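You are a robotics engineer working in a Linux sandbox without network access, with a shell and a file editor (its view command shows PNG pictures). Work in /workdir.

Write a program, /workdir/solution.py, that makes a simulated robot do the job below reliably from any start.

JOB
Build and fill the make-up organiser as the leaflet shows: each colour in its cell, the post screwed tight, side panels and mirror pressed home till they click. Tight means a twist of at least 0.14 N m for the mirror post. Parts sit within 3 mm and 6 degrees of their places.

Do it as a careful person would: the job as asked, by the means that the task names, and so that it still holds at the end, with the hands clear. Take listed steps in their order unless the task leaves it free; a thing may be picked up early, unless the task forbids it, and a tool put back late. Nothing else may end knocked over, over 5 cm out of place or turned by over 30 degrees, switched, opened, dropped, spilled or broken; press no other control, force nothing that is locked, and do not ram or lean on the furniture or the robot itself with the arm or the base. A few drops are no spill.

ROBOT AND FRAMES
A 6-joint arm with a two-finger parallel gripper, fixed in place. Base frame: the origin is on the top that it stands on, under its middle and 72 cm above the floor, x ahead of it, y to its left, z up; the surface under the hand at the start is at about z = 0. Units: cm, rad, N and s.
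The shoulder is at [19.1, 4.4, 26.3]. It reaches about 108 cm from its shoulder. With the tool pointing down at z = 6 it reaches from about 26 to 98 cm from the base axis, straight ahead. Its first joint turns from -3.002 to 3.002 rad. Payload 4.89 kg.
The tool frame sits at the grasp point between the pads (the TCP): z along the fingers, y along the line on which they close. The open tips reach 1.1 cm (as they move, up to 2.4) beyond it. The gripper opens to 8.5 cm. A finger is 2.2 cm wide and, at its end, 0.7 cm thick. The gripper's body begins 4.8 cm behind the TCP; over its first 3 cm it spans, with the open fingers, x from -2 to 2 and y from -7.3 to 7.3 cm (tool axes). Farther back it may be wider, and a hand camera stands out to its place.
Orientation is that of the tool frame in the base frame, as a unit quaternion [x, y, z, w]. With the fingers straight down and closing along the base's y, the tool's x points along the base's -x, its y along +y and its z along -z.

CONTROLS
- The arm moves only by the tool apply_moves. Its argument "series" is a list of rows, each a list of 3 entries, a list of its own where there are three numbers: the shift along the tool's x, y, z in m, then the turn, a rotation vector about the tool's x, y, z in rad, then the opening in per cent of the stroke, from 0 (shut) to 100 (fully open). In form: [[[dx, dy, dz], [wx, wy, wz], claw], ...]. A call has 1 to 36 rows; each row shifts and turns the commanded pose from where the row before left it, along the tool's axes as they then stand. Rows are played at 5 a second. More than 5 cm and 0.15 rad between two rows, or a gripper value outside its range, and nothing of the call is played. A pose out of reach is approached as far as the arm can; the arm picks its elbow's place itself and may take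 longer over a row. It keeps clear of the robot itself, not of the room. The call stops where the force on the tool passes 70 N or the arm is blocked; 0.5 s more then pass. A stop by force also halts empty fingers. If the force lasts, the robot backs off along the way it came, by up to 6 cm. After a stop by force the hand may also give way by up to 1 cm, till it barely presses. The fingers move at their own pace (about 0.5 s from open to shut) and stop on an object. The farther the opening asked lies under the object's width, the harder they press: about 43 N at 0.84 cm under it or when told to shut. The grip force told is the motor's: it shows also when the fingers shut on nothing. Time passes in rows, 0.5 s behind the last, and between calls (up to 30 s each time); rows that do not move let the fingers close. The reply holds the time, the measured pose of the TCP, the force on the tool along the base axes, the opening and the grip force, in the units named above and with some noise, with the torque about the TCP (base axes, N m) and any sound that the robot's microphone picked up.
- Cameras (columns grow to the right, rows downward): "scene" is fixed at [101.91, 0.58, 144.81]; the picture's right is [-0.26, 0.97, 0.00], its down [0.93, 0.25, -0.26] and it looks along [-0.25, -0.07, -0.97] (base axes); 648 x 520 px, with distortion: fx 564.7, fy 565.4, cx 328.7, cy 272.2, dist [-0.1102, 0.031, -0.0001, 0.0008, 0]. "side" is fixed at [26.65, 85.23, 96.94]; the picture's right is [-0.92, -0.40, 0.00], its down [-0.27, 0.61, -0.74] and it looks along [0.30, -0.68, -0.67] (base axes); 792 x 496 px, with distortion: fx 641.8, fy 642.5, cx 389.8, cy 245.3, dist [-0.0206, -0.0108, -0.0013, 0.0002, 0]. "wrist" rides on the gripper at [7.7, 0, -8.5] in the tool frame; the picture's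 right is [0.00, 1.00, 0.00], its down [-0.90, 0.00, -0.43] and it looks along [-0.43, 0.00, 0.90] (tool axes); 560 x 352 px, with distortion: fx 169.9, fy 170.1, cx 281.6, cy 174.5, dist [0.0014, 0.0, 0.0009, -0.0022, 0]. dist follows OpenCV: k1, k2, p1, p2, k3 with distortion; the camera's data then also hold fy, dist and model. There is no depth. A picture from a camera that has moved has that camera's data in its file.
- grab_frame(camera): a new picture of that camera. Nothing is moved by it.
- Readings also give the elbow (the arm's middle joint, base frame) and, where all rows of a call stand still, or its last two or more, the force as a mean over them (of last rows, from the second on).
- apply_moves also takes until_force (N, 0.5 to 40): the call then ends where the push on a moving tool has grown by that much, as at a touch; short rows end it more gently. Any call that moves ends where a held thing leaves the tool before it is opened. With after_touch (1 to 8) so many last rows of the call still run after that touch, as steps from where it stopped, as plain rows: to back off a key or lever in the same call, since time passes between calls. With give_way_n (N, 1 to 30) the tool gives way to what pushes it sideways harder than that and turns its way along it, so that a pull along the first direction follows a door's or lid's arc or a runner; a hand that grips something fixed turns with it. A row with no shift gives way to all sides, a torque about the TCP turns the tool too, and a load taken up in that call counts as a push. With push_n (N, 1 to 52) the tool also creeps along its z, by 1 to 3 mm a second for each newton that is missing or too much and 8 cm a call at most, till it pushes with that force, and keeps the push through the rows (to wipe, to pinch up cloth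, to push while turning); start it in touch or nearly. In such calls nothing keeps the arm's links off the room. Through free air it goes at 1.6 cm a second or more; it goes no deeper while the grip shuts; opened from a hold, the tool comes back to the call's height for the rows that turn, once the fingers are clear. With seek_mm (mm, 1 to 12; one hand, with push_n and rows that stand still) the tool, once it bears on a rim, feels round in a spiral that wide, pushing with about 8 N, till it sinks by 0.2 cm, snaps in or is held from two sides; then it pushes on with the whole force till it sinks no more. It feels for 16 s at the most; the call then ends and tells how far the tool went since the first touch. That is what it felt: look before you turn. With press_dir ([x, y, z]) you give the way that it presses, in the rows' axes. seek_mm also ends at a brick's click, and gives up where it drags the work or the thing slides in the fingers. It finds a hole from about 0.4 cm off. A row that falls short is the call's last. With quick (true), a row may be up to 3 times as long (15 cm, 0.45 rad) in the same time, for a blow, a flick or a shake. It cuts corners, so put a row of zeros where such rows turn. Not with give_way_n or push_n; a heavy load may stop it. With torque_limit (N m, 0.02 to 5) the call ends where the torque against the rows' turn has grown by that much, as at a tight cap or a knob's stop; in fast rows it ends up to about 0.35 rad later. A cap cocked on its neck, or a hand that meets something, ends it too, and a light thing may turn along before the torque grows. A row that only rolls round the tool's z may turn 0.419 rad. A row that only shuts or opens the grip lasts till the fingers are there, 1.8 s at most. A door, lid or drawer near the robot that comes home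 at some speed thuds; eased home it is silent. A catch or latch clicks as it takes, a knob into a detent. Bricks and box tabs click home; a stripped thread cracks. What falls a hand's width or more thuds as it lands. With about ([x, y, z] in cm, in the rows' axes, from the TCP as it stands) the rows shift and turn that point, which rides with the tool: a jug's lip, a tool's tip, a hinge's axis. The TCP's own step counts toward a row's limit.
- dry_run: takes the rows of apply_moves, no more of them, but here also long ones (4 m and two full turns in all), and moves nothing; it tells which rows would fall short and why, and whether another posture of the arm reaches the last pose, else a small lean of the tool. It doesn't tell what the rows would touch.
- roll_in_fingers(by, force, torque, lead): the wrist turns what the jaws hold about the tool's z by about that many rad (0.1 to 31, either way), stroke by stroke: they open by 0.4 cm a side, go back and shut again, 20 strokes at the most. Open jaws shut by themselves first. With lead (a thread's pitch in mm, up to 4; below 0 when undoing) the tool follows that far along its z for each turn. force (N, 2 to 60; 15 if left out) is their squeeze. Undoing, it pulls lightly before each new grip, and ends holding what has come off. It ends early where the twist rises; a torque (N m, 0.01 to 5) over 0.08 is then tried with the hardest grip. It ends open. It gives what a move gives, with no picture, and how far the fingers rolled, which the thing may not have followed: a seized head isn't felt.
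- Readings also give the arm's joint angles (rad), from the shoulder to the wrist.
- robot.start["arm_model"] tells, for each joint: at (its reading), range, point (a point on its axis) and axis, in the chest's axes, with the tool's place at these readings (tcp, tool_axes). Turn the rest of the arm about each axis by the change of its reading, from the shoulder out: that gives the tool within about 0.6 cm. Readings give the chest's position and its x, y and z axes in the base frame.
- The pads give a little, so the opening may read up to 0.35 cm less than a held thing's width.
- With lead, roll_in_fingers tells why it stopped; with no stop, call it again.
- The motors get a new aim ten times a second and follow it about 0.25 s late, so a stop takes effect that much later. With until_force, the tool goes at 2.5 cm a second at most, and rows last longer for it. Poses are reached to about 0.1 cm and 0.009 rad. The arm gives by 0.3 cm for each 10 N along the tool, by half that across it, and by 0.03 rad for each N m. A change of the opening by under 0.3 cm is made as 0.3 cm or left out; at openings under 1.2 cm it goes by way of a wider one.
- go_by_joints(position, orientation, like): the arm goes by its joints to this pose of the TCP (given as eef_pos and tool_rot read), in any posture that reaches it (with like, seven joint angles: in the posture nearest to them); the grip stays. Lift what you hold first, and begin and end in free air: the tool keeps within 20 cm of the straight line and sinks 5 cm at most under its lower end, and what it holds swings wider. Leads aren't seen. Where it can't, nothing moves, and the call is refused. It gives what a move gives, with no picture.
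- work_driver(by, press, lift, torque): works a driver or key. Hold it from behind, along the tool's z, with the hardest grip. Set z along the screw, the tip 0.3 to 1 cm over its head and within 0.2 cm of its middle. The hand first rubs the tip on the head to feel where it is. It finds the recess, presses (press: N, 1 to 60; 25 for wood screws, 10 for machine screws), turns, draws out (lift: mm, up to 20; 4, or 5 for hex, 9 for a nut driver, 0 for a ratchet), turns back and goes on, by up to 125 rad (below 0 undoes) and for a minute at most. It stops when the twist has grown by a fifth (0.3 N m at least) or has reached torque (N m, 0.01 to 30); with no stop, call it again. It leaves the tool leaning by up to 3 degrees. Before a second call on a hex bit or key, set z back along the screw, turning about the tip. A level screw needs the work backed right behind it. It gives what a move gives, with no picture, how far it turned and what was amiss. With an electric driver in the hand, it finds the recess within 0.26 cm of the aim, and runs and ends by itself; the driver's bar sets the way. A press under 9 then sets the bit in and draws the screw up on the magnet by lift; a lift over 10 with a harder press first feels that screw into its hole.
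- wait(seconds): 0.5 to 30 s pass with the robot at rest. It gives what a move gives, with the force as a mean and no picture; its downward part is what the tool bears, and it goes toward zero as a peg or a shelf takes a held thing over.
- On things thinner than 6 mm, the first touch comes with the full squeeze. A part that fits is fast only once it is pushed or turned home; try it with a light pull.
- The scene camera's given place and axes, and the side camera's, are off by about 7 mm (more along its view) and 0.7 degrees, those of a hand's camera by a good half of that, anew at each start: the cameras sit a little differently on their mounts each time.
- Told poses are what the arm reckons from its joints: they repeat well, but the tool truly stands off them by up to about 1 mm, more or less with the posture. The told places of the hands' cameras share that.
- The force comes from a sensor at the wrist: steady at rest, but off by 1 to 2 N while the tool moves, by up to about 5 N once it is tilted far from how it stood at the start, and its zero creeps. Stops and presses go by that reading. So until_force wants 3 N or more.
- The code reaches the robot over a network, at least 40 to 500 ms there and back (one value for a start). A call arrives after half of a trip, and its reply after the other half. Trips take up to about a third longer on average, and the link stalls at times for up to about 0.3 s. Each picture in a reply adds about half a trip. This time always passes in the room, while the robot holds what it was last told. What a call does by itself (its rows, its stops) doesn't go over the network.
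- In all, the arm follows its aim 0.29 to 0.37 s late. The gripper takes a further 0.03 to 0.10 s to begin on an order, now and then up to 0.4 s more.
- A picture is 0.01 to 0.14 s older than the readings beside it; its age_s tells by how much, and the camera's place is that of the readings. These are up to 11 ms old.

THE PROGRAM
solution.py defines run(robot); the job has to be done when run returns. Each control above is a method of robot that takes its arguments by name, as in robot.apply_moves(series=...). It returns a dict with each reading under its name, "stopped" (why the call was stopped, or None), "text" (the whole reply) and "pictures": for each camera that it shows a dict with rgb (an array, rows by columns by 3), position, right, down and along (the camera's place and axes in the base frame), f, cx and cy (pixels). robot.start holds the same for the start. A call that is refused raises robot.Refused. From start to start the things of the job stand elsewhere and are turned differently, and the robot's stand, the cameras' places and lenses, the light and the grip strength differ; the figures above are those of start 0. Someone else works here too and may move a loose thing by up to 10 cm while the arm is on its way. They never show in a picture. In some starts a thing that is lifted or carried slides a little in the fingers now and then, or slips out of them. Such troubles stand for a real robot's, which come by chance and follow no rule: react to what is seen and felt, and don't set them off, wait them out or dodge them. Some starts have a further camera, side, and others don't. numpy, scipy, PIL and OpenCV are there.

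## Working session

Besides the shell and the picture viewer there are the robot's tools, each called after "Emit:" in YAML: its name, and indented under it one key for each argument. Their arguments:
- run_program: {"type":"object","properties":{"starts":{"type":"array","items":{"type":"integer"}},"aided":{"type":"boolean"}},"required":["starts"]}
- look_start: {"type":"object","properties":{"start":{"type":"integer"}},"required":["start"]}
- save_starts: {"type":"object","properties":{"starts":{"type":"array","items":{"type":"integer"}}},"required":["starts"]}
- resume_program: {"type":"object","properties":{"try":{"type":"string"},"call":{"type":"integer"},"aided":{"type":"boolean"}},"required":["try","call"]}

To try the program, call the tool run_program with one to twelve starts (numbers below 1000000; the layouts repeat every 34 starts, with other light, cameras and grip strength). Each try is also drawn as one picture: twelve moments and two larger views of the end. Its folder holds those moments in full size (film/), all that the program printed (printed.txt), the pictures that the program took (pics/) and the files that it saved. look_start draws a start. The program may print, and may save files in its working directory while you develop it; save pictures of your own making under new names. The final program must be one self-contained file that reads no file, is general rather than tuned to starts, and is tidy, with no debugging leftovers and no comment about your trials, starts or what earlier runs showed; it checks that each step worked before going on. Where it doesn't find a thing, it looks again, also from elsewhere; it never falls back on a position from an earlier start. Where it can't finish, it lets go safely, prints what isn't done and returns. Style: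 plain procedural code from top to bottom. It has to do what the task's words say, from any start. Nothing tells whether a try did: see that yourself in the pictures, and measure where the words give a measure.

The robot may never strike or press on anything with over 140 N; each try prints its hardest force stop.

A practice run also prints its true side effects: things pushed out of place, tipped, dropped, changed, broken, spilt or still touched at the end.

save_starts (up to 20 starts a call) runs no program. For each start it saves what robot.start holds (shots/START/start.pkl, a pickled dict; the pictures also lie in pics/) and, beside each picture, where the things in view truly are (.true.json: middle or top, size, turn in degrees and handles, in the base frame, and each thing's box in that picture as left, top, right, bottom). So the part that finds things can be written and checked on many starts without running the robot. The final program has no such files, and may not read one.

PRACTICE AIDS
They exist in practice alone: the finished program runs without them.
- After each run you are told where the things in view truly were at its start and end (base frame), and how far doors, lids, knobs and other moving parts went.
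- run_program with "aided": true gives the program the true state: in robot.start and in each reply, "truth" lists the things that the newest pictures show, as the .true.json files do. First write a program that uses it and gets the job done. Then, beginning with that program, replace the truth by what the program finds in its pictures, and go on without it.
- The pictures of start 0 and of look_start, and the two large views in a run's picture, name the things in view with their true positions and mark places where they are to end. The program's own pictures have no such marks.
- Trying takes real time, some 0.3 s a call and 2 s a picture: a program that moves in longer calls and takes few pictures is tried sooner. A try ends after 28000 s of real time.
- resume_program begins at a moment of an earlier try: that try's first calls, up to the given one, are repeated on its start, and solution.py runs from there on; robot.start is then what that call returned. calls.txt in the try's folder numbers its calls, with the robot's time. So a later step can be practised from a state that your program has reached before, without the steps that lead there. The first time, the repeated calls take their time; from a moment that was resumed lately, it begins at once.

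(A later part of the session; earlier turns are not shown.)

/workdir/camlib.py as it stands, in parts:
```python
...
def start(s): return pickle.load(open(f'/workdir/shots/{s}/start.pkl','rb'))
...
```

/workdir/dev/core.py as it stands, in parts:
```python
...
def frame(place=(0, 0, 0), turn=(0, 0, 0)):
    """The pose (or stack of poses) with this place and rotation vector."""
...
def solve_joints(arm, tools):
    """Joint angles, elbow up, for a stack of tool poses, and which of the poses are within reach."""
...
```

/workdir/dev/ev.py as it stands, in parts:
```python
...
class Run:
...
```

Emit:
run_program:
  starts: [35,3,41,46,50,17,56,60,61,30,66,67]
  aided: true

```text
start 35: the program ran to its end; ended at 857 s after 427 calls; force stops 0; side effects: none; picture: runs/014_start35/film.png
truly, at the start (base frame, cm): organiser base middle [60.1, -13.4, 1.8], turned 135.0 degrees; long divider middle [74.9, -41.3, 2.4], turned 136.0 degrees; short divider middle [86.2, -41.8, 2.4], turned -134.0 degrees; short divider middle [73.9, -30.0, 2.4], turned -134.0 degrees; nail varnish bottle middle [89.4, -26.1, 4.4], turned 136.0 degrees; nail varnish bottle middle [82.3, -38.0, 4.4], turned 136.0 degrees; nail varnish bottle middle [90.8, -34.8, 4.4], turned 98.0 degrees; nail varnish bottle middle [77.9, -33.8, 4.4], turned 136.0 degrees; nail varnish bottle middle [86.0, -19.1, 4.4], turned -24.0 degrees; nail varnish bottle middle [96.6, -29.9, 4.4], turned 86.0 degrees; top panel middle [52.9, 11.5, 2.4], turned -16.0 degrees; little drawer middle [41.0, 24.3, 2.8], turned 133.0 degrees; ring dish middle [38.7, 10.4, 2.2], turned 137.0 degrees; brush cup middle [27.2, 23.0, 2.4], turned 42.0 degrees; side panel middle [46.5, 3.1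, 3.8], turned 137.0 degrees; side panel middle [42.9, 6.5, 3.8], turned 137.0 degrees
truly, at the end (base frame, cm): organiser base middle [60.0, -13.5, 1.8], turned 135.0 degrees; long divider middle [67.1, -17.9, 2.9], turned 135.0 degrees; short divider middle [68.4, -19.2, 2.9], turned -135.0 degrees; short divider middle [65.8, -16.5, 2.9], turned -135.0 degrees; nail varnish bottle middle [68.4, -22.0, 4.9], turned 132.0 degrees; nail varnish bottle middle [65.8, -19.3, 4.9], turned 133.0 degrees; nail varnish bottle middle [63.0, -16.6, 4.9], turned 106.0 degrees; nail varnish bottle middle [71.1, -19.3, 4.9], turned 142.0 degrees; nail varnish bottle middle [68.4, -16.5, 4.9], turned -29.0 degrees; nail varnish bottle middle [65.7, -13.9, 4.9], turned 93.0 degrees; top panel middle [59.4, -9.3, 6.1], turned -45.0 degrees; little drawer middle [60.1, -8.5, 3.3], turned 135.0 degrees; ring dish middle [59.4, -9.4, 7.5], turned 117.0 degrees; brush cup middle [53.9, -3.6, 5.0], turned 100.0 degrees; side panel middle [61.7, -11.5, 3.5], turned 135.0 degrees; side panel middle [57.2, -7.0, 3.5], turned 135.0 degrees
The organiser is built and filled.
calls 427 cpu 165

start 3: the program ran to its end; ended at 959 s after 458 calls; force stops 0; side effects: none; picture: runs/014_start3/film.png
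truly, at the start (base frame, cm): organiser base middle [60.1, -13.4, 1.8], turned 135.0 degrees; long divider middle [75.7, -40.6, 2.4], turned 136.0 degrees; short divider middle [87.0, -41.2, 2.4], turned -134.0 degrees; short divider middle [74.8, -29.3, 2.4], turned -134.0 degrees; nail varnish bottle middle [90.3, -25.5, 4.4], turned 136.0 degrees; nail varnish bottle middle [83.1, -37.3, 4.4], turned 136.0 degrees; nail varnish bottle middle [93.5, -36.0, 4.4], turned 26.0 degrees; nail varnish bottle middle [88.8, -33.1, 4.4], turned 11.0 degrees; nail varnish bottle middle [98.0, -28.8, 4.4], turned 31.0 degrees; nail varnish bottle middle [81.7, -19.6, 4.4], turned -89.0 degrees; top panel middle [51.3, 16.2, 2.1], turned 11.0 degrees; little drawer middle [39.4, 26.3, 2.7], turned 109.0 degrees; ring dish middle [39.0, 10.6, 2.2], turned 135.0 degrees; brush cup middle [27.2, 21.7, 2.4], turned 44.0 degrees; side panel middle [46.6, 3.0, 3.8], turned 135.0 degrees; side panel middle [43.1, 6.6, 3.8], turned 135.0 degrees
truly, at the end (base frame, cm): organiser base middle [60.0, -13.5, 1.8], turned 135.0 degrees; long divider middle [67.1, -17.9, 2.9], turned 135.0 degrees; short divider middle [68.4, -19.2, 2.9], turned -135.0 degrees; short divider middle [65.8, -16.5, 2.9], turned -135.0 degrees; nail varnish bottle middle [68.4, -21.9, 4.9], turned 126.0 degrees; nail varnish bottle middle [65.7, -19.3, 4.9], turned 130.0 degrees; nail varnish bottle middle [63.2, -16.5, 4.9], turned 36.0 degrees; nail varnish bottle middle [71.2, -19.3, 4.9], turned 8.0 degrees; nail varnish bottle middle [68.6, -16.6, 4.9], turned 21.0 degrees; nail varnish bottle middle [65.9, -14.0, 4.9], turned -86.0 degrees; top panel middle [59.5, -9.3, 6.1], turned -45.0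 degrees; little drawer middle [60.2, -8.6, 3.3], turned 135.0 degrees; ring dish middle [59.5, -9.2, 7.5], turned 76.0 degrees; brush cup middle [53.9, -3.6, 5.0], turned 13.0 degrees; side panel middle [61.7, -11.5, 3.5], turned 135.0 degrees; side panel middle [57.2, -6.9, 3.5], turned 135.0 degrees
The organiser is built and filled.
calls 458 cpu 197

start 41: the program ran to its end; ended at 1172 s after 453 calls; force stops 0; side effects: none; picture: runs/014_start41/film.png
truly, at the start (base frame, cm): organiser base middle [61.1, -14.7, 1.8], turned 134.0 degrees; long divider middle [76.0, -40.7, 2.4], turned 135.0 degrees; short divider middle [87.3, -41.4, 2.4], turned -135.0 degrees; short divider middle [75.3, -29.3, 2.4], turned -135.0 degrees; nail varnish bottle middle [90.9, -25.8, 4.4], turned 135.0 degrees; nail varnish bottle middle [83.4, -37.5, 4.4], turned 135.0 degrees; nail varnish bottle middle [77.5, -13.7, 1.5], turned -135.0 degrees; nail varnish bottle middle [79.2, -33.2, 4.4], turned 135.0 degrees; nail varnish bottle middle [98.6, -30.2, 4.4], turned -56.0 degrees; nail varnish bottle middle [83.7, -28.6, 4.4], turned 49.0 degrees; top panel middle [58.1, 10.8, 1.6], turned -99.0 degrees; little drawer middle [46.9, 22.1, 2.8], turned -159.0 degrees; ring dish middle [38.8, 10.3, 2.2], turned 136.0 degrees; brush cup middle [33.5, 22.3, 4.1], turned 108.0 degrees; side panel middle [46.5, 2.9, 3.8], turned 136.0 degrees; side panel middle [42.9, 6.4, 3.8], turned 136.0 degrees
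truly, at the end (base frame, cm): organiser base middle [61.1, -14.8, 1.8], turned 134.0 degrees; long divider middle [68.1, -19.2, 2.9], turned 134.0 degrees; short divider middle [69.4, -20.6, 2.9], turned -136.0 degrees; short divider middle [66.8, -17.8, 2.9], turned -135.0 degrees; nail varnish bottle middle [69.4, -23.4, 4.9], turned 128.0 degrees; nail varnish bottle middle [66.8, -20.7, 4.9], turned 146.0 degrees; nail varnish bottle middle [64.0, -18.0, 4.9], turned -125.0 degrees; nail varnish bottle middle [71.9, -20.7, 4.9], turned 138.0 degrees; nail varnish bottle middle [69.4, -18.0, 4.9], turned -63.0 degrees; nail varnish bottle middle [66.8, -15.2, 4.9], turned 57.0 degrees; top panel middle [60.5, -10.5, 6.1], turned -45.0 degrees; little drawer middle [61.2, -9.9, 3.3], turned 134.0 degrees; ring dish middle [60.5, -10.6, 7.5], turned 122.0 degrees; brush cup middle [54.9, -4.8, 5.0], turned -108.0 degrees; side panel middle [62.8, -12.8, 3.5], turned 134.0 degrees; side panel middle [58.3, -8.2, 3.5], turned 134.0 degrees
long divider: it slipped out of the fingers
The organiser is built and filled.
calls 453 cpu 192

start 46: the program ran to its end; ended at 780 s after 342 calls; force stops 0; side effects: none; picture: runs/014_start46/film.png
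truly, at the start (base frame, cm): organiser base middle [28.1, -47.7, 1.8], turned 89.0 degrees; long divider middle [20.0, -77.5, 2.4], turned 90.0 degrees; short divider middle [27.5, -86.0, 2.4], turned -180.0 degrees; short divider middle [27.5, -69.0, 2.4], turned -180.0 degrees; nail varnish bottle middle [41.0, -77.5, 4.4], turned 90.0 degrees; nail varnish bottle middle [27.5, -80.5, 4.4], turned 90.0 degrees; nail varnish bottle middle [37.9, -95.6, 1.5], turned 180.0 degrees; nail varnish bottle middle [27.5, -74.5, 4.4], turned 90.0 degrees; nail varnish bottle middle [43.3, -70.4, 4.4], turned 52.0 degrees; nail varnish bottle middle [35.5, -70.9, 4.4], turned -79.0 degrees; top panel middle [43.4, -19.8, 2.0], turned 24.0 degrees; little drawer middle [41.6, -6.3, 2.8], turned -95.0 degrees; ring dish middle [30.7, -15.2, 2.2], turned 89.0 degrees; brush cup middle [27.0, -6.0, 4.5], turned 1.0 degrees; side panel middle [30.5, -25.9, 3.8], turned 89.0 degrees; side panel middle [30.6, -20.9, 3.8], turned 89.0 degrees
truly, at the end (base frame, cm): organiser base middle [28.2, -47.7, 1.8], turned 89.0 degrees; long divider middle [29.9, -55.9, 2.9], turned 89.0 degrees; short divider middle [29.8, -57.8, 2.9], turned 179.0 degrees; short divider middle [29.9, -54.0, 2.9], turned 179.0 degrees; nail varnish bottle middle [27.8, -59.6, 4.9], turned 72.0 degrees; nail varnish bottle middle [27.9, -55.9, 4.9], turned 73.0 degrees; nail varnish bottle middle [28.0, -52.2, 4.9], turned -168.0 degrees; nail varnish bottle middle [27.6, -74.4, 4.4], turned 90.0 degrees; nail varnish bottle middle [43.3, -70.3, 4.4], turned 52.0 degrees; nail varnish bottle middle [35.5, -70.8, 4.4], turned -79.0 degrees; top panel middle [30.9, -44.5, 6.1], turned 89.0 degrees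; little drawer middle [31.8, -44.4, 3.3], turned 89.0 degrees; ring dish middle [30.7, -15.2, 2.2], turned 89.0 degrees; brush cup middle [27.0, -6.0, 4.5], turned 1.0 degrees; side panel middle [30.8, -47.6, 3.5], turned 89.0 degrees; side panel middle [30.9, -41.2, 3.5], turned 89.0 degrees
top panel: it does not go in
orange bottle: stopped in row 2: the arm was blocked (arm near the robot's body); the commanded pose is now the measured one
orange bottle: stopped in row 2: the arm was blocked (arm near the robot's body); the commanded pose is now the measured one
orange bottle: stopped in row 2: the arm was blocked (arm near the robot's body); the commanded pose is now the measured one
orange bottle: stopped in row 2: the arm was blocked (arm near the robot's body); the commanded pose is now the measured one
orange bottle: stopped in row 2: the arm was blocked (arm near the robot's body); the commanded pose is now the measured one
orange bottle: stopped in row 2: the arm was blocked (arm near the robot's body); the commanded pose is now the measured one
orange bottle: stopped in row 2: the arm was blocked (arm near the robot's body); the commanded pose is now the measured one
orange bottle: stopped in row 2: the arm was blocked (arm near the robot's body); the commanded pose is now the measured one
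orange bottle: stopped in row 2: the arm was blocked (arm near the robot's body); the commanded pose is now the measured one
Cannot go on: the orange bottle does not get into its place
Not done: orange bottle, blue bottle, teal bottle, yellow bottle, brush cup, ring dish, mirror post, mirror
calls 342 cpu 162

start 50: the program ran to its end; ended at 1132 s after 520 calls; force stops 0; side effects: none; picture: runs/014_start50/film.png
truly, at the start (base frame, cm): organiser base middle [60.1, -13.4, 1.8], turned 135.0 degrees; long divider middle [75.0, -41.5, 2.4], turned 134.0 degrees; short divider middle [86.3, -42.3, 2.4], turned -136.0 degrees; short divider middle [74.4, -30.2, 2.4], turned -136.0 degrees; nail varnish bottle middle [89.9, -26.8, 4.4], turned 134.0 degrees; nail varnish bottle middle [82.4, -38.4, 4.4], turned 134.0 degrees; nail varnish bottle middle [82.0, -18.4, 4.4], turned -170.0 degrees; nail varnish bottle middle [87.2, -21.1, 4.4], turned 162.0 degrees; nail varnish bottle middle [98.4, -43.0, 1.5], turned 45.0 degrees; nail varnish bottle middle [85.2, -31.5, 4.4], turned 134.0 degrees; top panel middle [58.0, 9.7, 1.6], turned -6.0 degrees; little drawer middle [43.8, 25.1, 2.8], turned -163.0 degrees; ring dish middle [39.1, 11.1, 2.2], turned 135.0 degrees; brush cup middle [35.3, 20.8, 4.5], turned 44.0 degrees; side panel middle [46.7, 3.5, 3.8], turned 135.0 degrees; side panel middle [43.1, 7.1, 3.8], turned 135.0 degrees
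truly, at the end (base frame, cm): organiser base middle [60.0, -13.6, 1.8], turned 135.0 degrees; long divider middle [67.1, -18.0, 2.9], turned 135.0 degrees; short divider middle [68.4, -19.4, 2.9], turned -135.0 degrees; short divider middle [65.7, -16.7, 2.9], turned -135.0 degrees; nail varnish bottle middle [68.4, -22.2, 4.9], turned 129.0 degrees; nail varnish bottle middle [65.9, -19.4, 4.9], turned 133.0 degrees; nail varnish bottle middle [63.0, -16.7, 4.9], turned -171.0 degrees; nail varnish bottle middle [71.2, -19.4, 4.9], turned 149.0 degrees; nail varnish bottle middle [68.3, -16.6, 4.9], turned -117.0 degrees; nail varnish bottle middle [65.6, -14.1, 4.9], turned 144.0 degrees; top panel middle [59.5, -9.3, 6.1], turned -45.0 degrees; little drawer middle [60.1, -8.7, 3.3], turned 135.0 degrees; ring dish middle [59.5, -9.2, 7.5], turned 119.0 degrees; brush cup middle [53.9, -3.6, 5.0], turned -10.0 degrees; side panel middle [61.7, -11.6, 3.5], turned 135.0 degrees; side panel middle [57.2, -7.1, 3.5], turned 135.0 degrees
drawer: it does not go in
The organiser is built and filled.
calls 520 cpu 209

start 17: the program ran to its end; ended at 916 s after 462 calls; force stops 0; side effects: none; picture: runs/014_start17/film.png
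truly, at the start (base frame, cm): organiser base middle [60.1, -13.4, 1.8], turned 135.0 degrees; long divider middle [75.6, -40.0, 2.4], turned 134.0 degrees; short divider middle [86.9, -41.0, 2.4], turned -136.0 degrees; short divider middle [75.1, -28.7, 2.4], turned -136.0 degrees; nail varnish bottle middle [90.7, -25.5, 4.4], turned 134.0 degrees; nail varnish bottle middle [83.1, -37.0, 4.4], turned 134.0 degrees; nail varnish bottle middle [86.8, -21.4, 4.4], turned -16.0 degrees; nail varnish bottle middle [78.9, -32.7, 4.4], turned 134.0 degrees; nail varnish bottle middle [98.4, -31.2, 4.4], turned 7.0 degrees; nail varnish bottle middle [92.3, -34.7, 4.4], turned -143.0 degrees; top panel middle [59.7, 11.6, 1.4], turned 13.0 degrees; little drawer middle [39.0, 27.0, 2.6], turned -76.0 degrees; ring dish middle [39.1, 11.1, 2.2], turned 135.0 degrees; brush cup middle [53.5, 24.7, 2.4], turned -49.0 degrees; side panel middle [46.7, 3.5, 3.8], turned 135.0 degrees; side panel middle [43.1, 7.1, 3.8], turned 135.0 degrees
truly, at the end (base frame, cm): organiser base middle [60.1, -13.4, 1.8], turned 135.0 degrees; long divider middle [67.2, -17.9, 2.9], turned 135.0 degrees; short divider middle [68.5, -19.2, 2.9], turned -135.0 degrees; short divider middle [65.9, -16.5, 2.9], turned -135.0 degrees; nail varnish bottle middle [68.5, -21.9, 4.9], turned 127.0 degrees; nail varnish bottle middle [65.8, -19.3, 4.9], turned 152.0 degrees; nail varnish bottle middle [63.2, -16.7, 4.9], turned -28.0 degrees; nail varnish bottle middle [71.2, -19.2, 4.9], turned 142.0 degrees; nail varnish bottle middle [68.6, -16.5, 4.9], turned 0.0 degrees; nail varnish bottle middle [66.0, -13.7, 4.9], turned -144.0 degrees; top panel middle [59.6, -9.1, 6.1], turned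 -45.0 degrees; little drawer middle [60.2, -8.5, 3.3], turned 135.0 degrees; ring dish middle [59.6, -9.1, 7.5], turned 111.0 degrees; brush cup middle [53.9, -3.5, 5.0], turned -124.0 degrees; side panel middle [61.8, -11.5, 3.5], turned 135.0 degrees; side panel middle [57.3, -6.9, 3.5], turned 135.0 degrees
The organiser is built and filled.
calls 462 cpu 151

start 56: the program ran to its end; ended at 889 s after 439 calls; force stops 0; side effects: none; picture: runs/014_start56/film.png
truly, at the start (base frame, cm): organiser base middle [60.1, -13.4, 1.8], turned 135.0 degrees; long divider middle [76.1, -40.3, 2.4], turned 135.0 degrees; short divider middle [87.4, -41.0, 2.4], turned -135.0 degrees; short divider middle [75.3, -29.0, 2.4], turned -135.0 degrees; nail varnish bottle middle [90.9, -25.4, 4.4], turned 135.0 degrees; nail varnish bottle middle [83.5, -37.1, 4.4], turned 135.0 degrees; nail varnish bottle middle [83.2, -17.6, 4.4], turned -109.0 degrees; nail varnish bottle middle [105.1, -26.7, 1.2], turned 170.0 degrees; nail varnish bottle middle [95.6, -33.7, 4.4], turned 41.0 degrees; nail varnish bottle middle [84.9, -26.2, 4.4], turned 53.0 degrees; top panel middle [55.6, 15.7, 1.4], turned 122.0 degrees; little drawer middle [44.8, 21.7, 2.8], turned -48.0 degrees; ring dish middle [39.1, 11.1, 2.2], turned 135.0 degrees; brush cup middle [32.2, 14.5, 4.5], turned 135.0 degrees; side panel middle [46.7, 3.5, 3.8], turned 135.0 degrees; side panel middle [43.1, 7.1, 3.8], turned 135.0 degrees
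truly, at the end (base frame, cm): organiser base middle [60.1, -13.4, 1.8], turned 135.0 degrees; long divider middle [67.2, -17.8, 2.9], turned 135.0 degrees; short divider middle [68.6, -19.1, 2.9], turned -134.0 degrees; short divider middle [65.8, -16.5, 2.9], turned -135.0 degrees; nail varnish bottle middle [68.6, -22.0, 4.9], turned 136.0 degrees; nail varnish bottle middle [66.1, -19.2, 4.9], turned 141.0 degrees; nail varnish bottle middle [63.2, -16.5, 4.9], turned -119.0 degrees; nail varnish bottle middle [71.4, -19.2, 4.9], turned -79.0 degrees; nail varnish bottle middle [68.5, -16.5, 4.9], turned 28.0 degrees; nail varnish bottle middle [65.9, -13.9, 4.9], turned 56.0 degrees; top panel middle [59.6, -9.2, 6.1], turned 135.0 degrees; little drawer middle [60.2, -8.5, 3.3], turned 135.0 degrees; ring dish middle [59.6, -9.1, 7.5], turned 123.0 degrees; brush cup middle [53.9, -3.5, 5.0], turned 107.0 degrees; side panel middle [61.8, -11.5, 3.5], turned 135.0 degrees; side panel middle [57.3, -6.9, 3.5], turned 135.0 degrees
The organiser is built and filled.
calls 439 cpu 160

start 60: the program ran to its end; ended at 932 s after 484 calls; force stops 0; side effects: none; picture: runs/014_start60/film.png
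truly, at the start (base frame, cm): organiser base middle [60.1, -13.4, 1.8], turned 135.0 degrees; long divider middle [75.4, -40.0, 2.4], turned 136.0 degrees; short divider middle [86.8, -40.5, 2.4], turned -134.0 degrees; short divider middle [74.5, -28.7, 2.4], turned -134.0 degrees; nail varnish bottle middle [90.0, -24.9, 4.4], turned 136.0 degrees; nail varnish bottle middle [82.8, -36.7, 4.4], turned 136.0 degrees; nail varnish bottle middle [95.6, -28.0, 4.4], turned 32.0 degrees; nail varnish bottle middle [86.7, -30.9, 4.4], turned -150.0 degrees; nail varnish bottle middle [105.0, -35.2, 1.5], turned 46.0 degrees; nail varnish bottle middle [84.5, -19.6, 4.4], turned -138.0 degrees; top panel middle [56.6, 13.2, 1.7], turned 139.0 degrees; little drawer middle [44.4, 26.6, 2.6], turned -63.0 degrees; ring dish middle [39.1, 11.1, 2.2], turned 135.0 degrees; brush cup middle [32.2, 14.5, 4.5], turned 135.0 degrees; side panel middle [46.7, 3.5, 3.8], turned 135.0 degrees; side panel middle [43.1, 7.1, 3.8], turned 135.0 degrees
truly, at the end (base frame, cm): organiser base middle [59.7, -13.6, 1.8], turned 136.0 degrees; long divider middle [66.9, -17.9, 2.9], turned 136.0 degrees; short divider middle [68.2, -19.2, 2.9], turned -134.0 degrees; short divider middle [65.5, -16.5, 2.9], turned -134.0 degrees; nail varnish bottle middle [68.2, -21.9, 4.9], turned 125.0 degrees; nail varnish bottle middle [65.6, -19.2, 4.9], turned 121.0 degrees; nail varnish bottle middle [63.0, -16.5, 4.9], turned 25.0 degrees; nail varnish bottle middle [71.0, -19.1, 4.9], turned -144.0 degrees; nail varnish bottle middle [68.2, -16.6, 4.9], turned -63.0 degrees; nail varnish bottle middle [65.4, -13.8, 4.9], turned -139.0 degrees; top panel middle [59.0, -9.4, 6.1], turned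 136.0 degrees; little drawer middle [59.8, -8.7, 3.3], turned 135.0 degrees; ring dish middle [59.0, -9.4, 7.5], turned 120.0 degrees; brush cup middle [53.3, -3.8, 5.0], turned 113.0 degrees; side panel middle [61.4, -11.6, 3.5], turned 136.0 degrees; side panel middle [56.8, -7.1, 3.5], turned 136.0 degrees
teal bottle: the fingers met something on their way
The organiser is built and filled.
calls 484 cpu 185

start 61: the program ran to its end; ended at 715 s after 381 calls; force stops 0; side effects: none; picture: runs/014_start61/film.png
truly, at the start (base frame, cm): organiser base middle [64.2, -10.6, 1.8], turned 136.0 degrees; long divider middle [79.4, -35.9, 2.4], turned 135.0 degrees; short divider middle [90.7, -36.7, 2.4], turned -135.0 degrees; short divider middle [78.7, -24.6, 2.4], turned -135.0 degrees; nail varnish bottle middle [94.3, -21.1, 4.4], turned 135.0 degrees; nail varnish bottle middle [86.8, -32.8, 4.4], turned 135.0 degrees; nail varnish bottle middle [90.4, -26.2, 4.4], turned -155.0 degrees; nail varnish bottle middle [82.6, -28.5, 4.4], turned 135.0 degrees; nail varnish bottle middle [91.2, -13.3, 4.4], turned 25.0 degrees; nail varnish bottle middle [108.1, -31.8, 1.5], turned 45.0 degrees; top panel middle [58.6, 13.1, 2.0], turned 38.0 degrees; little drawer middle [46.0, 23.8, 2.8], turned -130.0 degrees; ring dish middle [42.6, 14.6, 2.2], turned 135.0 degrees; brush cup middle [35.7, 18.0, 4.5], turned 135.0 degrees; side panel middle [50.2, 7.1, 3.8], turned 135.0 degrees; side panel middle [46.7, 10.6, 3.8], turned 135.0 degrees
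truly, at the end (base frame, cm): organiser base middle [64.2, -10.6, 1.8], turned 136.0 degrees; long divider middle [71.4, -14.8, 2.9], turned 136.0 degrees; short divider middle [72.7, -16.1, 2.9], turned -134.0 degrees; short divider middle [70.0, -13.5, 2.9], turned -134.0 degrees; nail varnish bottle middle [72.8, -18.8, 4.9], turned 143.0 degrees; nail varnish bottle middle [70.1, -16.0, 4.9], turned 147.0 degrees; nail varnish bottle middle [67.3, -13.4, 4.9], turned 167.0 degrees; nail varnish bottle middle [75.5, -16.1, 4.9], turned 144.0 degrees; nail varnish bottle middle [72.7, -13.6, 4.9], turned 9.0 degrees; nail varnish bottle middle [69.9, -10.7, 4.9], turned -84.0 degrees; top panel middle [63.5, -6.4, 6.1], turned 137.0 degrees; little drawer middle [64.2, -5.7, 3.3], turned 136.0 degrees; ring dish middle [42.6, 14.6, 2.2], turned 135.0 degrees; brush cup middle [35.7, 18.0, 4.5], turned 135.0 degrees; side panel middle [65.9, -8.6, 3.5], turned 136.0 degrees; side panel middle [61.2, -4.2, 3.5], turned 136.0 degrees
yellow bottle: out of reach
yellow bottle: out of reach
yellow bottle: out of reach
yellow bottle: out of reach
yellow bottle: out of reach
yellow bottle: out of reach
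yellow bottle: out of reach
yellow bottle: out of reach
yellow bottle: out of reach
Cannot go on: the yellow bottle does not get into its place
Not done: yellow bottle, brush cup, ring dish, mirror post, mirror
calls 381 cpu 181

start 30: the program ran to its end; ended at 871 s after 434 calls; force stops 0; side effects: none; picture: runs/014_start30/film.png
truly, at the start (base frame, cm): organiser base middle [60.1, -13.4, 1.8], turned 135.0 degrees; long divider middle [76.2, -40.5, 2.4], turned 133.0 degrees; short divider middle [87.5, -41.5, 2.4], turned -137.0 degrees; short divider middle [75.8, -29.2, 2.4], turned -137.0 degrees; nail varnish bottle middle [91.5, -26.1, 4.4], turned 133.0 degrees; nail varnish bottle middle [83.7, -37.5, 4.4], turned 133.0 degrees; nail varnish bottle middle [100.9, -33.1, 4.4], turned -74.0 degrees; nail varnish bottle middle [86.9, -31.3, 4.4], turned -29.0 degrees; nail varnish bottle middle [85.4, -24.9, 4.4], turned 104.0 degrees; nail varnish bottle middle [82.3, -19.7, 4.4], turned -179.0 degrees; top panel middle [51.3, 12.4, 2.4], turned 135.0 degrees; little drawer middle [45.4, 25.7, 2.6], turned -8.0 degrees; ring dish middle [39.1, 11.1, 2.2], turned 135.0 degrees; brush cup middle [27.8, 23.4, 2.4], turned -132.0 degrees; side panel middle [46.7, 3.5, 3.8], turned 135.0 degrees; side panel middle [43.1, 7.1, 3.8], turned 135.0 degrees
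truly, at the end (base frame, cm): organiser base middle [60.0, -13.5, 1.8], turned 135.0 degrees; long divider middle [67.1, -17.9, 2.9], turned 135.0 degrees; short divider middle [65.7, -16.5, 2.9], turned -135.0 degrees; short divider middle [68.4, -19.2, 2.9], turned -135.0 degrees; nail varnish bottle middle [68.3, -21.7, 4.9], turned 130.0 degrees; nail varnish bottle middle [65.8, -19.2, 4.9], turned 94.0 degrees; nail varnish bottle middle [62.9, -16.4, 4.9], turned 10.0 degrees; nail varnish bottle middle [71.1, -19.3, 4.9], turned -45.0 degrees; nail varnish bottle middle [68.4, -16.6, 4.9], turned 105.0 degrees; nail varnish bottle middle [65.7, -14.0, 4.9], turned -174.0 degrees; top panel middle [59.5, -9.3, 6.1], turned 135.0 degrees; little drawer middle [60.2, -8.5, 3.3], turned 134.0 degrees; ring dish middle [59.4, -9.3, 7.5], turned 109.0 degrees; brush cup middle [53.9, -3.5, 5.0], turned -147.0 degrees; side panel middle [57.2, -6.9, 3.5], turned 135.0 degrees; side panel middle [61.7, -11.5, 3.5], turned 135.0 degrees
The organiser is built and filled.
calls 434 cpu 153

start 66: the program ran to its end; ended at 1090 s after 472 calls; force stops 0; side effects: none; picture: runs/014_start66/film.png
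truly, at the start (base frame, cm): organiser base middle [60.1, -13.7, 1.8], turned 136.0 degrees; long divider middle [74.9, -41.0, 2.4], turned 133.0 degrees; short divider middle [86.2, -42.1, 2.4], turned -137.0 degrees; short divider middle [74.6, -29.7, 2.4], turned -137.0 degrees; nail varnish bottle middle [90.3, -26.7, 4.4], turned 133.0 degrees; nail varnish bottle middle [82.4, -38.1, 4.4], turned 133.0 degrees; nail varnish bottle middle [77.3, -14.6, 1.5], turned -140.0 degrees; nail varnish bottle middle [78.4, -33.7, 4.4], turned 133.0 degrees; nail varnish bottle middle [90.8, -34.9, 4.4], turned -141.0 degrees; nail varnish bottle middle [102.7, -38.7, 1.6], turned 41.0 degrees; top panel middle [56.3, 8.7, 1.7], turned -55.0 degrees; little drawer middle [39.3, 25.3, 2.8], turned -99.0 degrees; ring dish middle [39.1, 11.1, 2.2], turned 135.0 degrees; brush cup middle [31.3, 13.4, 4.5], turned -132.0 degrees; side panel middle [46.7, 3.5, 3.8], turned 135.0 degrees; side panel middle [43.1, 7.1, 3.8], turned 135.0 degrees
truly, at the end (base frame, cm): organiser base middle [59.9, -13.9, 1.8], turned 137.0 degrees; long divider middle [67.1, -18.1, 2.9], turned 137.0 degrees; short divider middle [68.5, -19.4, 2.9], turned -133.0 degrees; short divider middle [65.7, -16.8, 2.9], turned -133.0 degrees; nail varnish bottle middle [68.6, -22.0, 4.9], turned 127.0 degrees; nail varnish bottle middle [65.8, -19.5, 4.9], turned 149.0 degrees; nail varnish bottle middle [63.1, -16.9, 4.9], turned -32.0 degrees; nail varnish bottle middle [71.2, -19.3, 4.9], turned 137.0 degrees; nail varnish bottle middle [68.3, -16.8, 4.9], turned -145.0 degrees; nail varnish bottle middle [65.8, -14.0, 4.9], turned 94.0 degrees; top panel middle [59.2, -9.7, 6.1], turned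 -43.0 degrees; little drawer middle [59.9, -8.9, 3.3], turned 136.0 degrees; ring dish middle [59.2, -9.6, 7.5], turned 57.0 degrees; brush cup middle [53.3, -4.2, 5.0], turned -148.0 degrees; side panel middle [61.5, -11.9, 3.5], turned 137.0 degrees; side panel middle [56.9, -7.5, 3.5], turned 137.0 degrees
top panel: the fingers did not close on it as they should
The organiser is built and filled.
calls 472 cpu 174

start 67: the program ran to its end; ended at 1066 s after 486 calls; force stops 0; side effects: none; picture: runs/014_start67/film.png
truly, at the start (base frame, cm): organiser base middle [60.1, -13.4, 1.8], turned 135.0 degrees; long divider middle [76.0, -40.7, 2.4], turned 135.0 degrees; short divider middle [87.3, -41.4, 2.4], turned -135.0 degrees; short divider middle [75.3, -29.3, 2.4], turned -135.0 degrees; nail varnish bottle middle [90.9, -25.8, 4.4], turned 135.0 degrees; nail varnish bottle middle [83.4, -37.5, 4.4], turned 135.0 degrees; nail varnish bottle middle [101.1, -22.6, 1.2], turned -110.0 degrees; nail varnish bottle middle [79.2, -33.2, 4.4], turned 135.0 degrees; nail varnish bottle middle [95.2, -37.6, 4.4], turned 10.0 degrees; nail varnish bottle middle [75.9, -20.6, 3.7], turned 126.0 degrees; top panel middle [54.6, 16.2, 1.7], turned -103.0 degrees; little drawer middle [38.6, 23.4, 2.8], turned -80.0 degrees; ring dish middle [39.1, 11.1, 2.2], turned 135.0 degrees; brush cup middle [32.2, 14.5, 4.5], turned 135.0 degrees; side panel middle [46.7, 3.5, 3.8], turned 135.0 degrees; side panel middle [43.1, 7.1, 3.8], turned 135.0 degrees
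truly, at the end (base frame, cm): organiser base middle [60.1, -13.5, 1.8], turned 135.0 degrees; long divider middle [67.1, -17.8, 2.9], turned 135.0 degrees; short divider middle [65.9, -16.5, 2.9], turned -135.0 degrees; short divider middle [68.6, -19.2, 2.9], turned -135.0 degrees; nail varnish bottle middle [68.5, -21.9, 4.9], turned 136.0 degrees; nail varnish bottle middle [65.9, -19.2, 4.9], turned 143.0 degrees; nail varnish bottle middle [63.2, -16.4, 4.9], turned -128.0 degrees; nail varnish bottle middle [71.2, -19.3, 4.9], turned 145.0 degrees; nail varnish bottle middle [68.6, -16.5, 4.9], turned 18.0 degrees; nail varnish bottle middle [65.8, -13.8, 4.9], turned 154.0 degrees; top panel middle [59.5, -9.2, 6.1], turned -45.0 degrees; little drawer middle [60.2, -8.5, 3.3], turned 135.0 degrees; ring dish middle [59.5, -9.1, 7.5], turned 119.0 degrees; brush cup middle [53.8, -3.6, 5.0], turned 108.0 degrees; side panel middle [61.8, -11.5, 3.5], turned 135.0 degrees; side panel middle [57.3, -7.0, 3.5], turned 135.0 degrees
The organiser is built and filled.
calls 486 cpu 196
```

```bash
cd /workdir/runs; for s in 46 61; do echo "=== $s"; grep -v -E ' base True| plan 0\.[0-2]| took True' 014_start$s/trace.txt | cut -c1-150 | tail -32; done
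```

```text
=== 46
 245   566  feel 4 short 0.30 miss [0.14 0.06 0.09] F [ 2.6 -0.6 -0.7] 
 251   574  find drawer 0.27 [0. 0.] [ 3.39 -2.56  1.4 ]  7s
 251   574 == drawer done
 255   590  find red bottle 0.67 [0.12 0.  ] [-29.3  -13.59   0.92]  1s
 257   598  feel 6 short 0.07 miss [-0.08  0.02  0.07] F [-0.6  0.9 -0.2] 
 267   618  feel 8 short 0.15 miss [ 0.01 -0.01  0.15] F [-0.2  1.4  2.8] 
 274   628 == red bottle done
 278   634  find pink bottle 0.48 [0.16 0.  ] [-32.68  -0.18   0.98]  5s
 280   646  feel 6 short 0.06 miss [-0.08  0.    0.06] F [0.2 0.2 0.4] 
 289   666  feel 8 short 0.20 miss [-0.02 -0.07  0.2 ] F [ 0.4  1.1 -0.2] 
 297   678 == pink bottle done
 297   678  plan 0.73 STAGE 21 15 [0.68 0.   2.08] 1s
 302   690  find orange bottle 0.52 [0.11 0.02] [-44.34 -10.82   1.38] up 0.08 4s
 302   690  plan 0.86 STAGE 21 15 [0.68 0.   2.08] 2s
 304   702  feel 6 short 0.04 miss [-0.04 -0.03  0.04] F [ 0.7  0.2 -0.5] 
 309   718  feel 4 short 0.85 miss [-0.02 -0.06  0.15] F [-1.5  0.   3.3] 
 312   723 == orange bottle on
 312   723  plan 1.68 final 30 60 [0.95 0.   5.45] 0s
 316   729  find orange bottle 0.66 [0.61 0.01] [ -5.2  -12.88   1.52] up 0.00 1s
 316   729  plan 1.67 final 30 60 [0.95 0.   5.45] 0s
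 318   738  feel 6 short 0.07 miss [-0.01  0.01  0.08] F [ 0.8  0.1 -0.1] 
 327   761  feel 8 short 0.25 miss [-0.07 -0.09  0.24] F [-0.2  0.2  4. ] 
 333   769 !! check stopped in row 2: the arm was blocked (arm near the robot's body); the commanded pose is now the measured one
 334   771 !! clear_hand stopped in row 2: the arm was blocked (arm near the robot's body); the commanded pose is now the measured one
 335   772 !! clear_hand stopped in row 2: the arm was blocked (arm near the robot's body); the commanded pose is now the measured one
 336   773 !! clear_hand stopped in row 2: the arm was blocked (arm near the robot's body); the commanded pose is now the measured one
 337   774 !! clear_hand stopped in row 2: the arm was blocked (arm near the robot's body); the commanded pose is now the measured one
 338   775 !! clear_hand stopped in row 2: the arm was blocked (arm near the robot's body); the commanded pose is now the measured one
 339   777 !! clear_hand stopped in row 2: the arm was blocked (arm near the robot's body); the commanded pose is now the measured one
 340   778 !! clear_hand stopped in row 2: the arm was blocked (arm near the robot's body); the commanded pose is now the measured one
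 341   779 !! clear_hand stopped in row 2: the arm was blocked (arm near the robot's body); the commanded pose is now the measured one
 342   780 !! clear_hand stopped in row 2: the arm was blocked (arm near the robot's body); the commanded pose is now the measured one
=== 61
 273   523  feel 6 short -0.01 miss [ 0.    0.03 -0.01] F [-0.3  0.4  0.1] 
 282   541  feel 8 short 0.19 miss [-0.04  0.06  0.19] F [-0.1 -0.1  0.7] 
 290   549 == orange bottle done
 294   554  find blue bottle 0.68 [0.07 0.  ] [-25.58   0.28   0.86]  1s
 296   560  feel 6 short 0.08 miss [ 0.01 -0.03  0.08] F [0.  0.4 0.4] 
 305   577  feel 8 short 0.12 miss [ 0.01 -0.05  0.12] F [ 0.3 -0.3  0.2] 
 312   585 == blue bottle done
 317   590  find teal bottle 0.54 [0.06 0.  ] [-21.34 -16.59   0.86]  4s
 319   602  feel 6 short 0.06 miss [ 0.01 -0.05  0.06] F [-0.1 -0.5 -0.1] 
 328   618  feel 8 short 0.12 miss [ 0.03 -0.07  0.12] F [-0.8 -0.4  0.6] 
 336   627 == teal bottle done
 336   627  plan 1.78 STAGE 33 30 [0.43 0.   1.05] 1s
 340   635  find yellow bottle 0.54 [0.06 0.  ] [-43.1  -14.99   1.52] up -0.00 4s
 340   635  plan 1.76 STAGE 33 30 [0.43 0.   1.05] 1s
 342   646  feel 6 short 0.12 miss [-0.09  0.02  0.09] F [ 0.5 -0.3 -0.1] 
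 347   660  feel 4 short 0.80 miss [-0.07  0.03  0.15] F [0.  0.3 3.2] 
 350   664 == yellow bottle on
 350   664  plan 1.66 final 30 60 [0.95 0.   5.45] 0s
 355   672  find yellow bottle 0.63 [0.21 0.01] [ -5.26 -12.55   1.51] up -0.00 1s
 355   672  plan 1.67 final 30 60 [0.95 0.   5.45] 0s
 357   679  feel 6 short 0.11 miss [ 0.02 -0.11  0.07] F [0.4 0.3 0.3] 
 366   699  feel 8 short 0.20 miss [ 0.05 -0.03  0.2 ] F [-0.1 -0.1  2.6] 
 372   706 !! check out of reach
 373   707 !! clear_hand out of reach
 374   708 !! clear_hand out of reach
 375   709 !! clear_hand out of reach
 376   710 !! clear_hand out of reach
 377   711 !! clear_hand out of reach
 378   712 !! clear_hand out of reach
 379   713 !! clear_hand out of reach
 380   714 !! clear_hand out of reach
 381   715 !! clear_hand out of reach
```

```bash
cd /workdir/dev; cat ev.py; cat data.py | head -60
```

```text
from dbg import *
import core
class Run:
    def __init__(s,run,n):
        d=glob.glob('/workdir/runs/%03d_start%d'%(run,n))[0]; s.n=n
        s.start,s.log=pickle.load(open(d+'/log.pkl','rb')); s.states=pickle.load(open(d+'/states.pkl','rb'))
        s.job=new_job(Record(start=s.start)); s.T={t.name:t for t in s.job.things}
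    def view(s,call):
        job=s.job; r=[r for _,_,r in s.log[:call] if 'eef_pos' in r]; read(job,r[-1] if r else s.start); job.aim=job.tool
        c=s.log[call-1][1]['camera']; return new_view(job,c,s.log[call-1][2]['pictures'][c])
    def load(s,k):
        call,(fn,names,args,calls),poses,bal,mounts,held,hold,done,layout=s.states[k]; job=s.job
        for n,p in poses.items(): s.T[n].pose=p
        job.balances,job.mounts,job.held,job.hold,job.layout=dict(bal),mounts,held and s.T[held],hold,layout
        for p in job.parts: p.done=p.name in done
        V=[s.view(c) for c in calls]
        r=[r for _,_,r in s.log[:call] if 'eef_pos' in r]; read(job,r[-1] if r else s.start); job.aim=job.tool
        return job,V,(s.T[names[0]] if names else None),args
    def index(s,call,fn,name=''):
        return [k for k,x in enumerate(s.states) if x[0]==call and x[1][0]==fn and (not name or x[1][1][0].replace(' ','').startswith(name))][0]
    def after(s,k,name): return s.states[min(k+1,len(s.states)-1)][2][name]
def explain(job,V,p,q,s=3,size=400):
    o=standing(job,p)+in_hand(job); ims=[]
    for v in V:
        b=unclaimed(v,o,place_of(q,p.middle),p.radius,[(p,q)])
        pts,px,nm=seen_edges(v,p,q,o); im=cv2.resize(np.clip(v.soft*1.15,0,255).astype(np.uint8),None,fx=s,fy=s,interpolation=cv2.INTER_CUBIC)
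        if len(px):
            off,w=find_steps(v,px,nm,2); free=in_sight(b,apply(q,pts),[])
            for a,f,o_,w_ in zip((px+.5)*s-.5,free,off,w): cv2.circle(im,tuple(np.round(a).astype(int)),1,(0,80,255) if not f else (0,255,0) if abs(o_)<.75 and w_>.5 else (255,255,0) if abs(o_)<.75 and w_>.1 else (255,0,0),-1)
        c=np.clip((project(v,place_of(q,p.middle))*s).astype(int)-size//2,0,[im.shape[1]-size,im.shape[0]-size]); im=im[c[1]:c[1]+size,c[0]:c[0]+size]
        ims.append(label(im,'sh %.2f ag %.2f m %.2f'%(fit([b],p,q,np.full(6,1e-4),[0],o)[1],agreement(job,[v],[seen_skin(v,p,q,o)],q),merit(job,V,p,q,o))))
    return ims
if __name__=='__main__':
    ims=[]
    for a in sys.argv[1:]:
        if a[0]=='r': R=Run(*map(int,a[1:].split(':'))); continue
        call,name=a.split(':'); k=R.index(int(call),'find',name); job,V,p,args=R.load(k); ims+=explain(job,V,p,R.after(k,p.name))
    save('/tmp/a.png',grid(ims,4))
from dbg import *
import core, replay
STARTS=[34,35,41,46,50,56,60,61,66,67]
ORDER=['base','long divider','left short divider','right short divider','red bottle','pink bottle','orange bottle','blue bottle','teal bottle','yellow bottle','top panel','drawer','ring dish','brush cup','left side panel','right side panel']
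class Data:
    def __init__(s,run,n):
        d='/workdir/runs/%03d_start%d'%(run,n); s.n=n
        s.start,s.log=pickle.load(open(d+'/log.pkl','rb'))
        s.marks=pickle.load(open(d+'/marks.pkl','rb')) if run==12 else None
        s.job=new_job(Record(start=s.start)); s.T={t.name:t for t in s.job.things}
    def view(s,call):
        job=s.job; r=[r for _,_,r in s.log[:call] if 'eef_pos' in r]; read(job,r[-1] if r else s.start); job.aim=job.tool
        c=s.log[call-1][1]['camera']; return new_view(job,c,s.log[call-1][2]['pictures'][c])
    def frames(s,upto=None): return [i+1 for i,x in enumerate(s.log[:upto]) if x[0]=='grab_frame']
    def truths(s):
        out={}
        for r in [s.start]+[r for _,_,r in s.log]:
            for t in r.get('truth') or []:
                k=[k for k in out if k[0]==t['name'] and (norm(np.subtract(k[1],t['centre']))<1 or t['name']=='organiser base')]
                out[k[0] if k else (t['name'],tuple(t['centre']))]=t
        return list(out.values())
def labelled(n):
    D=Data(12,n); D.true,D.job.mounts,D.job.balances=pickle.load(open('/workdir/dev/labels/%d.pkl'%n,'rb'))
    for k,p in D.true.items(): D.T[k].pose=p
    D.job.layout=D.true['leaflet']; return D
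def viewsets(D):
    fr=D.frames(); end=D.marks[0][1]; sv=[f for f in fr if f<=end][-6:]
    right=[sv[0],sv[1],sv[5]]; left=[sv[3],sv[4],sv[2]]; out=[]
    for p in D.job.parts: out.append(('survey',p.name,left if p.board.side<0 else right))
    for kind,call,what in D.marks[1:]:
        fs=[f for f in fr if f<=call][-2:]
        if kind=='odd': what=min(D.job.parts,key=lambda p:norm(place_of(D.true[p.name],p.middle)-what['centre'])).name
        out.append((kind,what,fs))
    return out
```

```bash
cd /workdir/dev; cat > q1.py <<'E'
from ev import *
for n,a,b in ((46,322,335),(61,363,374)):
    R=Run(14,n); print('==',n, R.job.arm.limits, R.start['arm_model']['range'])
    for i in range(a,b):
        name,kw,r=R.log[i]
        if 'eef_pos' not in r: print(i+1,name); continue
        T=frame(r['eef_pos'],Rotation.from_quat(r['tool_rot']).as_rotvec())
        q,ok=solve_joints(R.job.arm,T[None])
        print(i+1,name,len(kw.get('series',[])),np.round(r['eef_pos'],1),T[:3,2].round(2),np.round(r['joint angles'],2),q[0].round(2),ok,r['elbow'],r['stopped'])
    print(R.log[b-3][2]['text'][:1200]); print(R.log[b-2][2]['text'][:600])
E
python q1.py
```

```text
== 46 [[-2.967 -1.658  0.035 -1.152 -2.967 -3.054]
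 [ 2.967  1.955  2.75   4.765  2.967  3.054]] [[-2.96706, 2.96706], [-1.65806, 1.95477], [0.0, 0.0], [0.03491, 2.86234], [-1.15192, 4.76475], [-2.96706, 2.96706], [-3.05433, 3.05433]]
323 apply_moves 6 [ 29.  -51.2  14.3] [-0.63 -0.59 -0.5 ] [-1.02  0.68  0.    2.06  3.09  2.58  1.17] [-1.02  0.68  2.06  3.09  2.58  1.17] [ True] [20.61, -22.49, 59.3] None
324 apply_moves 3 [ 29.  -51.2  13.3] [-0.63 -0.59 -0.5 ] [-1.02  0.71  0.    2.06  3.11  2.58  1.17] [-1.02  0.71  2.06  3.11  2.58  1.17] [ True] [21.0, -23.21, 58.6] None
325 grab_frame
326 apply_moves 2 [ 29.  -51.3  13.3] [-0.63 -0.59 -0.5 ] [-1.02  0.71  0.    2.06  3.1   2.58  1.17] [-1.02  0.71  2.06  3.11  2.58  1.17] [ True] [21.0, -23.21, 58.6] None
327 apply_moves 23 [ 29.  -51.3   8.2] [-0.63 -0.59 -0.5 ] [-1.02  0.84  0.    2.04  3.22  2.58  1.17] [-1.02  0.84  2.03  3.22  2.58  1.17] [ True] [23.1, -26.59, 54.7] None
328 apply_moves 1 [ 29.  -51.4   8.2] [-0.63 -0.59 -0.5 ] [-1.02  0.84  0.    2.04  3.22  2.58  1.16] [-1.02  0.84  2.03  3.21  2.58  1.16] [ True] [23.01, -26.61, 54.8] None
329 apply_moves 1 [ 29.  -51.4   8.2] [-0.63 -0.59 -0.5 ] [-1.02  0.84  0.    2.04  3.22  2.58  1.16] [-1.02  0.84  2.03  3.21  2.58  1.16] [ True] [23.01, -26.61, 54.8] None
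330 apply_moves 5 [ 32.7 -47.8  11.2] [-0.63 -0.59 -0.5 ] [-0.92  0.72  0.    2.05  2.96  2.6   1.35] [-0.93  0.72  2.05  2.96  2.6   1.35] [ True] [23.51, -22.0, 58.19] None
331 apply_moves 1 [ 32.7 -47.8  11.2] [-0.63 -0.59 -0.5 ] [-0.92  0.72  0.    2.05  2.96  2.6   1.35] [-0.93  0.72  2.05  2.97  2.6   1.35] [ True] [23.51, -22.0, 58.19] None
332 grab_frame
333 apply_moves 4 [ 33.1 -48.2  11.2] [-0.63 -0.59 -0.5 ] [-0.92  0.73  0.    2.04  2.96  2.6   1.35] [-0.92  0.73  2.04  2.96  2.6   1.35] [ True] [23.6, -22.2, 57.99] stopped in row 2: the arm was blocked (arm near the robot's body); the commanded pose is now the measured one
334 apply_moves 4 [ 33.  -48.2  11.3] [-0.63 -0.59 -0.5 ] [-0.92  0.73  0.    2.04  2.95  2.6   1.35] [-0.93  0.73  2.04  2.95  2.6   1.35] [ True] [23.5, -22.11, 58.1] stopped in row 2: the arm was blocked (arm near the robot's body); the commanded pose is now the measured one
335 apply_moves 4 [ 33.  -48.2  11.3] [-0.63 -0.59 -0.5 ] [-0.92  0.73  0.    2.04  2.95  2.6   1.35] [-0.93  0.73  2.04  2.95  2.6   1.35] [ True] [23.5, -22.11, 58.1] stopped in row 2: the arm was blocked (arm near the robot's body); the commanded pose is now the measured one
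time: 769.2
eef_pos: [33.1, -48.18, 11.18]
tool_rot: [0.804, 0.323, -0.464, 0.183]
contact_force: [0.6, 0.4, 0.2]
wrist_torque: [0.01, 0.07, 0.01]
grip_width: 8.53
finger_force: 0.0
joint angles: [-0.925, 0.728, 0.0, 2.039, 2.955, 2.604, 1.346]
elbow: [23.6, -22.2, 57.99]
joints allow a turn about the tool's z of: [1.571, 0.0]
chest position: [0.0, 0.01, 26.29]
chest axes: [[1.0, 0.0, 0.0], [0.0, 1.0, 0.0], [0.0, 0.0, 1.0]]
stops so far: 1
stopped in row 2: the arm was blocked (arm near the robot's body); the commanded pose is now the measured one
time: 770.6
eef_pos: [33.04, -48.17, 11.31]
tool_rot: [0.805, 0.322, -0.464, 0.183]
contact_force: [-0.1, -0.1, 1.2]
wrist_torque: [0.12, -0.07, 0.03]
grip_width: 8.53
finger_force: 0.0
joint angles: [-0.925, 0.726, 0.0, 2.039, 2.951, 2.604, 1.349]
elbow: [23.5, -22.11, 58.1]
joints allow a turn about the tool's z of: [1.571, 0.0]
chest position: [0.0, 0.01, 26.29]
chest axes: [[1.0, 0.0, 0.0], [0.0, 1.0, 0.0], [0.0, 0.0, 1.0]]
stops so far: 2
stopped in row 2: the arm was blocked (arm near the robot's body); the commanded pose is now the measured one
== 61 [[-2.967 -1.658  0.035 -1.152 -2.967 -3.054]
 [ 2.967  1.955  2.75   4.765  2.967  3.054]] [[-2.96706, 2.96706], [-1.65806, 1.95477], [0.0, 0.0], [0.03491, 2.86234], [-1.15192, 4.76475], [-2.96706, 2.96706], [-3.05433, 3.05433]]
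364 grab_frame
365 apply_moves 2 [69.5 -9.6 13.4] [ 0.24 -0.83 -0.5 ] [-0.05  0.81  0.    1.87  3.19  2.53  0.96] [-0.05  0.81  1.87  3.19  2.53  0.97] [ True] [36.7, -0.9, 55.71] None
366 apply_moves 23 [69.5 -9.6  8.2] [ 0.24 -0.83 -0.5 ] [-0.05  0.92  0.    1.84  3.28  2.53  0.96] [-0.05  0.93  1.84  3.28  2.53  0.96] [ True] [39.9, -1.01, 51.91] None
367 apply_moves 1 [69.6 -9.6  8.3] [ 0.24 -0.83 -0.5 ] [-0.05  0.92  0.    1.84  3.27  2.53  0.96] [-0.05  0.92  1.84  3.27  2.53  0.97] [ True] [39.9, -1.01, 52.01] None
368 apply_moves 1 [69.6 -9.6  8.3] [ 0.24 -0.83 -0.5 ] [-0.05  0.92  0.    1.84  3.27  2.53  0.96] [-0.05  0.92  1.84  3.27  2.53  0.97] [ True] [39.9, -1.01, 52.01] None
369 apply_moves 6 [68.2 -4.7 11.3] [ 0.24 -0.83 -0.5 ] [0.04 0.82 0.   1.88 3.1  2.56 1.1 ] [0.04 0.82 1.88 3.11 2.56 1.1 ] [ True] [37.1, 1.79, 55.18] None
370 apply_moves 1 [68.2 -4.7 11.3] [ 0.24 -0.83 -0.5 ] [0.04 0.82 0.   1.88 3.1  2.56 1.1 ] [0.04 0.82 1.88 3.11 2.56 1.1 ] [ True] [37.1, 1.79, 55.18] None
371 grab_frame
372 apply_moves 4 [69.8 -4.2 11.3] [ 0.24 -0.83 -0.5 ] [0.04 0.84 0.   1.83 3.06 2.57 1.12] [0.04 0.84 1.84 3.06 2.57 1.12] [ True] [37.61, 1.99, 54.69] None
373 apply_moves 4 [69.8 -4.2 11.5] [ 0.24 -0.83 -0.5 ] [0.04 0.83 0.   1.84 3.06 2.57 1.12] [0.04 0.83 1.84 3.06 2.57 1.12] [ True] [37.39, 1.99, 54.88] None
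374 apply_moves 4 [69.8 -4.2 11.5] [ 0.24 -0.83 -0.5 ] [0.04 0.83 0.   1.84 3.06 2.57 1.12] [0.04 0.83 1.84 3.06 2.57 1.12] [ True] [37.39, 1.99, 54.88] None
time: 705.8
eef_pos: [69.75, -4.22, 11.31]
tool_rot: [0.52, 0.693, -0.3, 0.398]
contact_force: [3.6, -1.2, 1.6]
wrist_torque: [0.23, 0.29, -0.3]
grip_width: 8.52
finger_force: 0.0
joint angles: [0.042, 0.84, 0.0, 1.834, 3.06, 2.567, 1.117]
elbow: [37.61, 1.99, 54.69]
out of reach, approached as far as the arm can: row 1 (row 1: the arm would meet the robot's body; short by 0.4 cm and 0.0 rad)
joints allow a turn about the tool's z of: [1.92, 0.0]
chest position: [0.02, 0.0, 26.29]
chest axes: [[1.0, 0.0, 0.0], [0.0, 1.0, 0.0], [0.0, 0.0, 1.0]]
time: 706.8
eef_pos: [69.75, -4.22, 11.54]
tool_rot: [0.52, 0.694, -0.3, 0.398]
contact_force: [3.4, -1.7, 0.8]
wrist_torque: [0.19, 0.24, -0.25]
grip_width: 8.52
finger_force: 0.0
joint angles: [0.042, 0.834, 0.0, 1.836, 3.058, 2.567, 1.115]
elbow: [37.39, 1.99, 54.88]
out of reach, approached as far as the arm can: row 1 (row 1: the arm would meet the robot's body; short by 1.7 cm and 0.0 rad)
joints allow a turn about the tool's z of: [1.92, 0.0]
chest position: [0.02, 0.0, 26.29]
chest axes: [[1.0, 0.0, 0.0], [0.0, 1.0, 0.0], [0.0, 0.0, 1.0]]
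```

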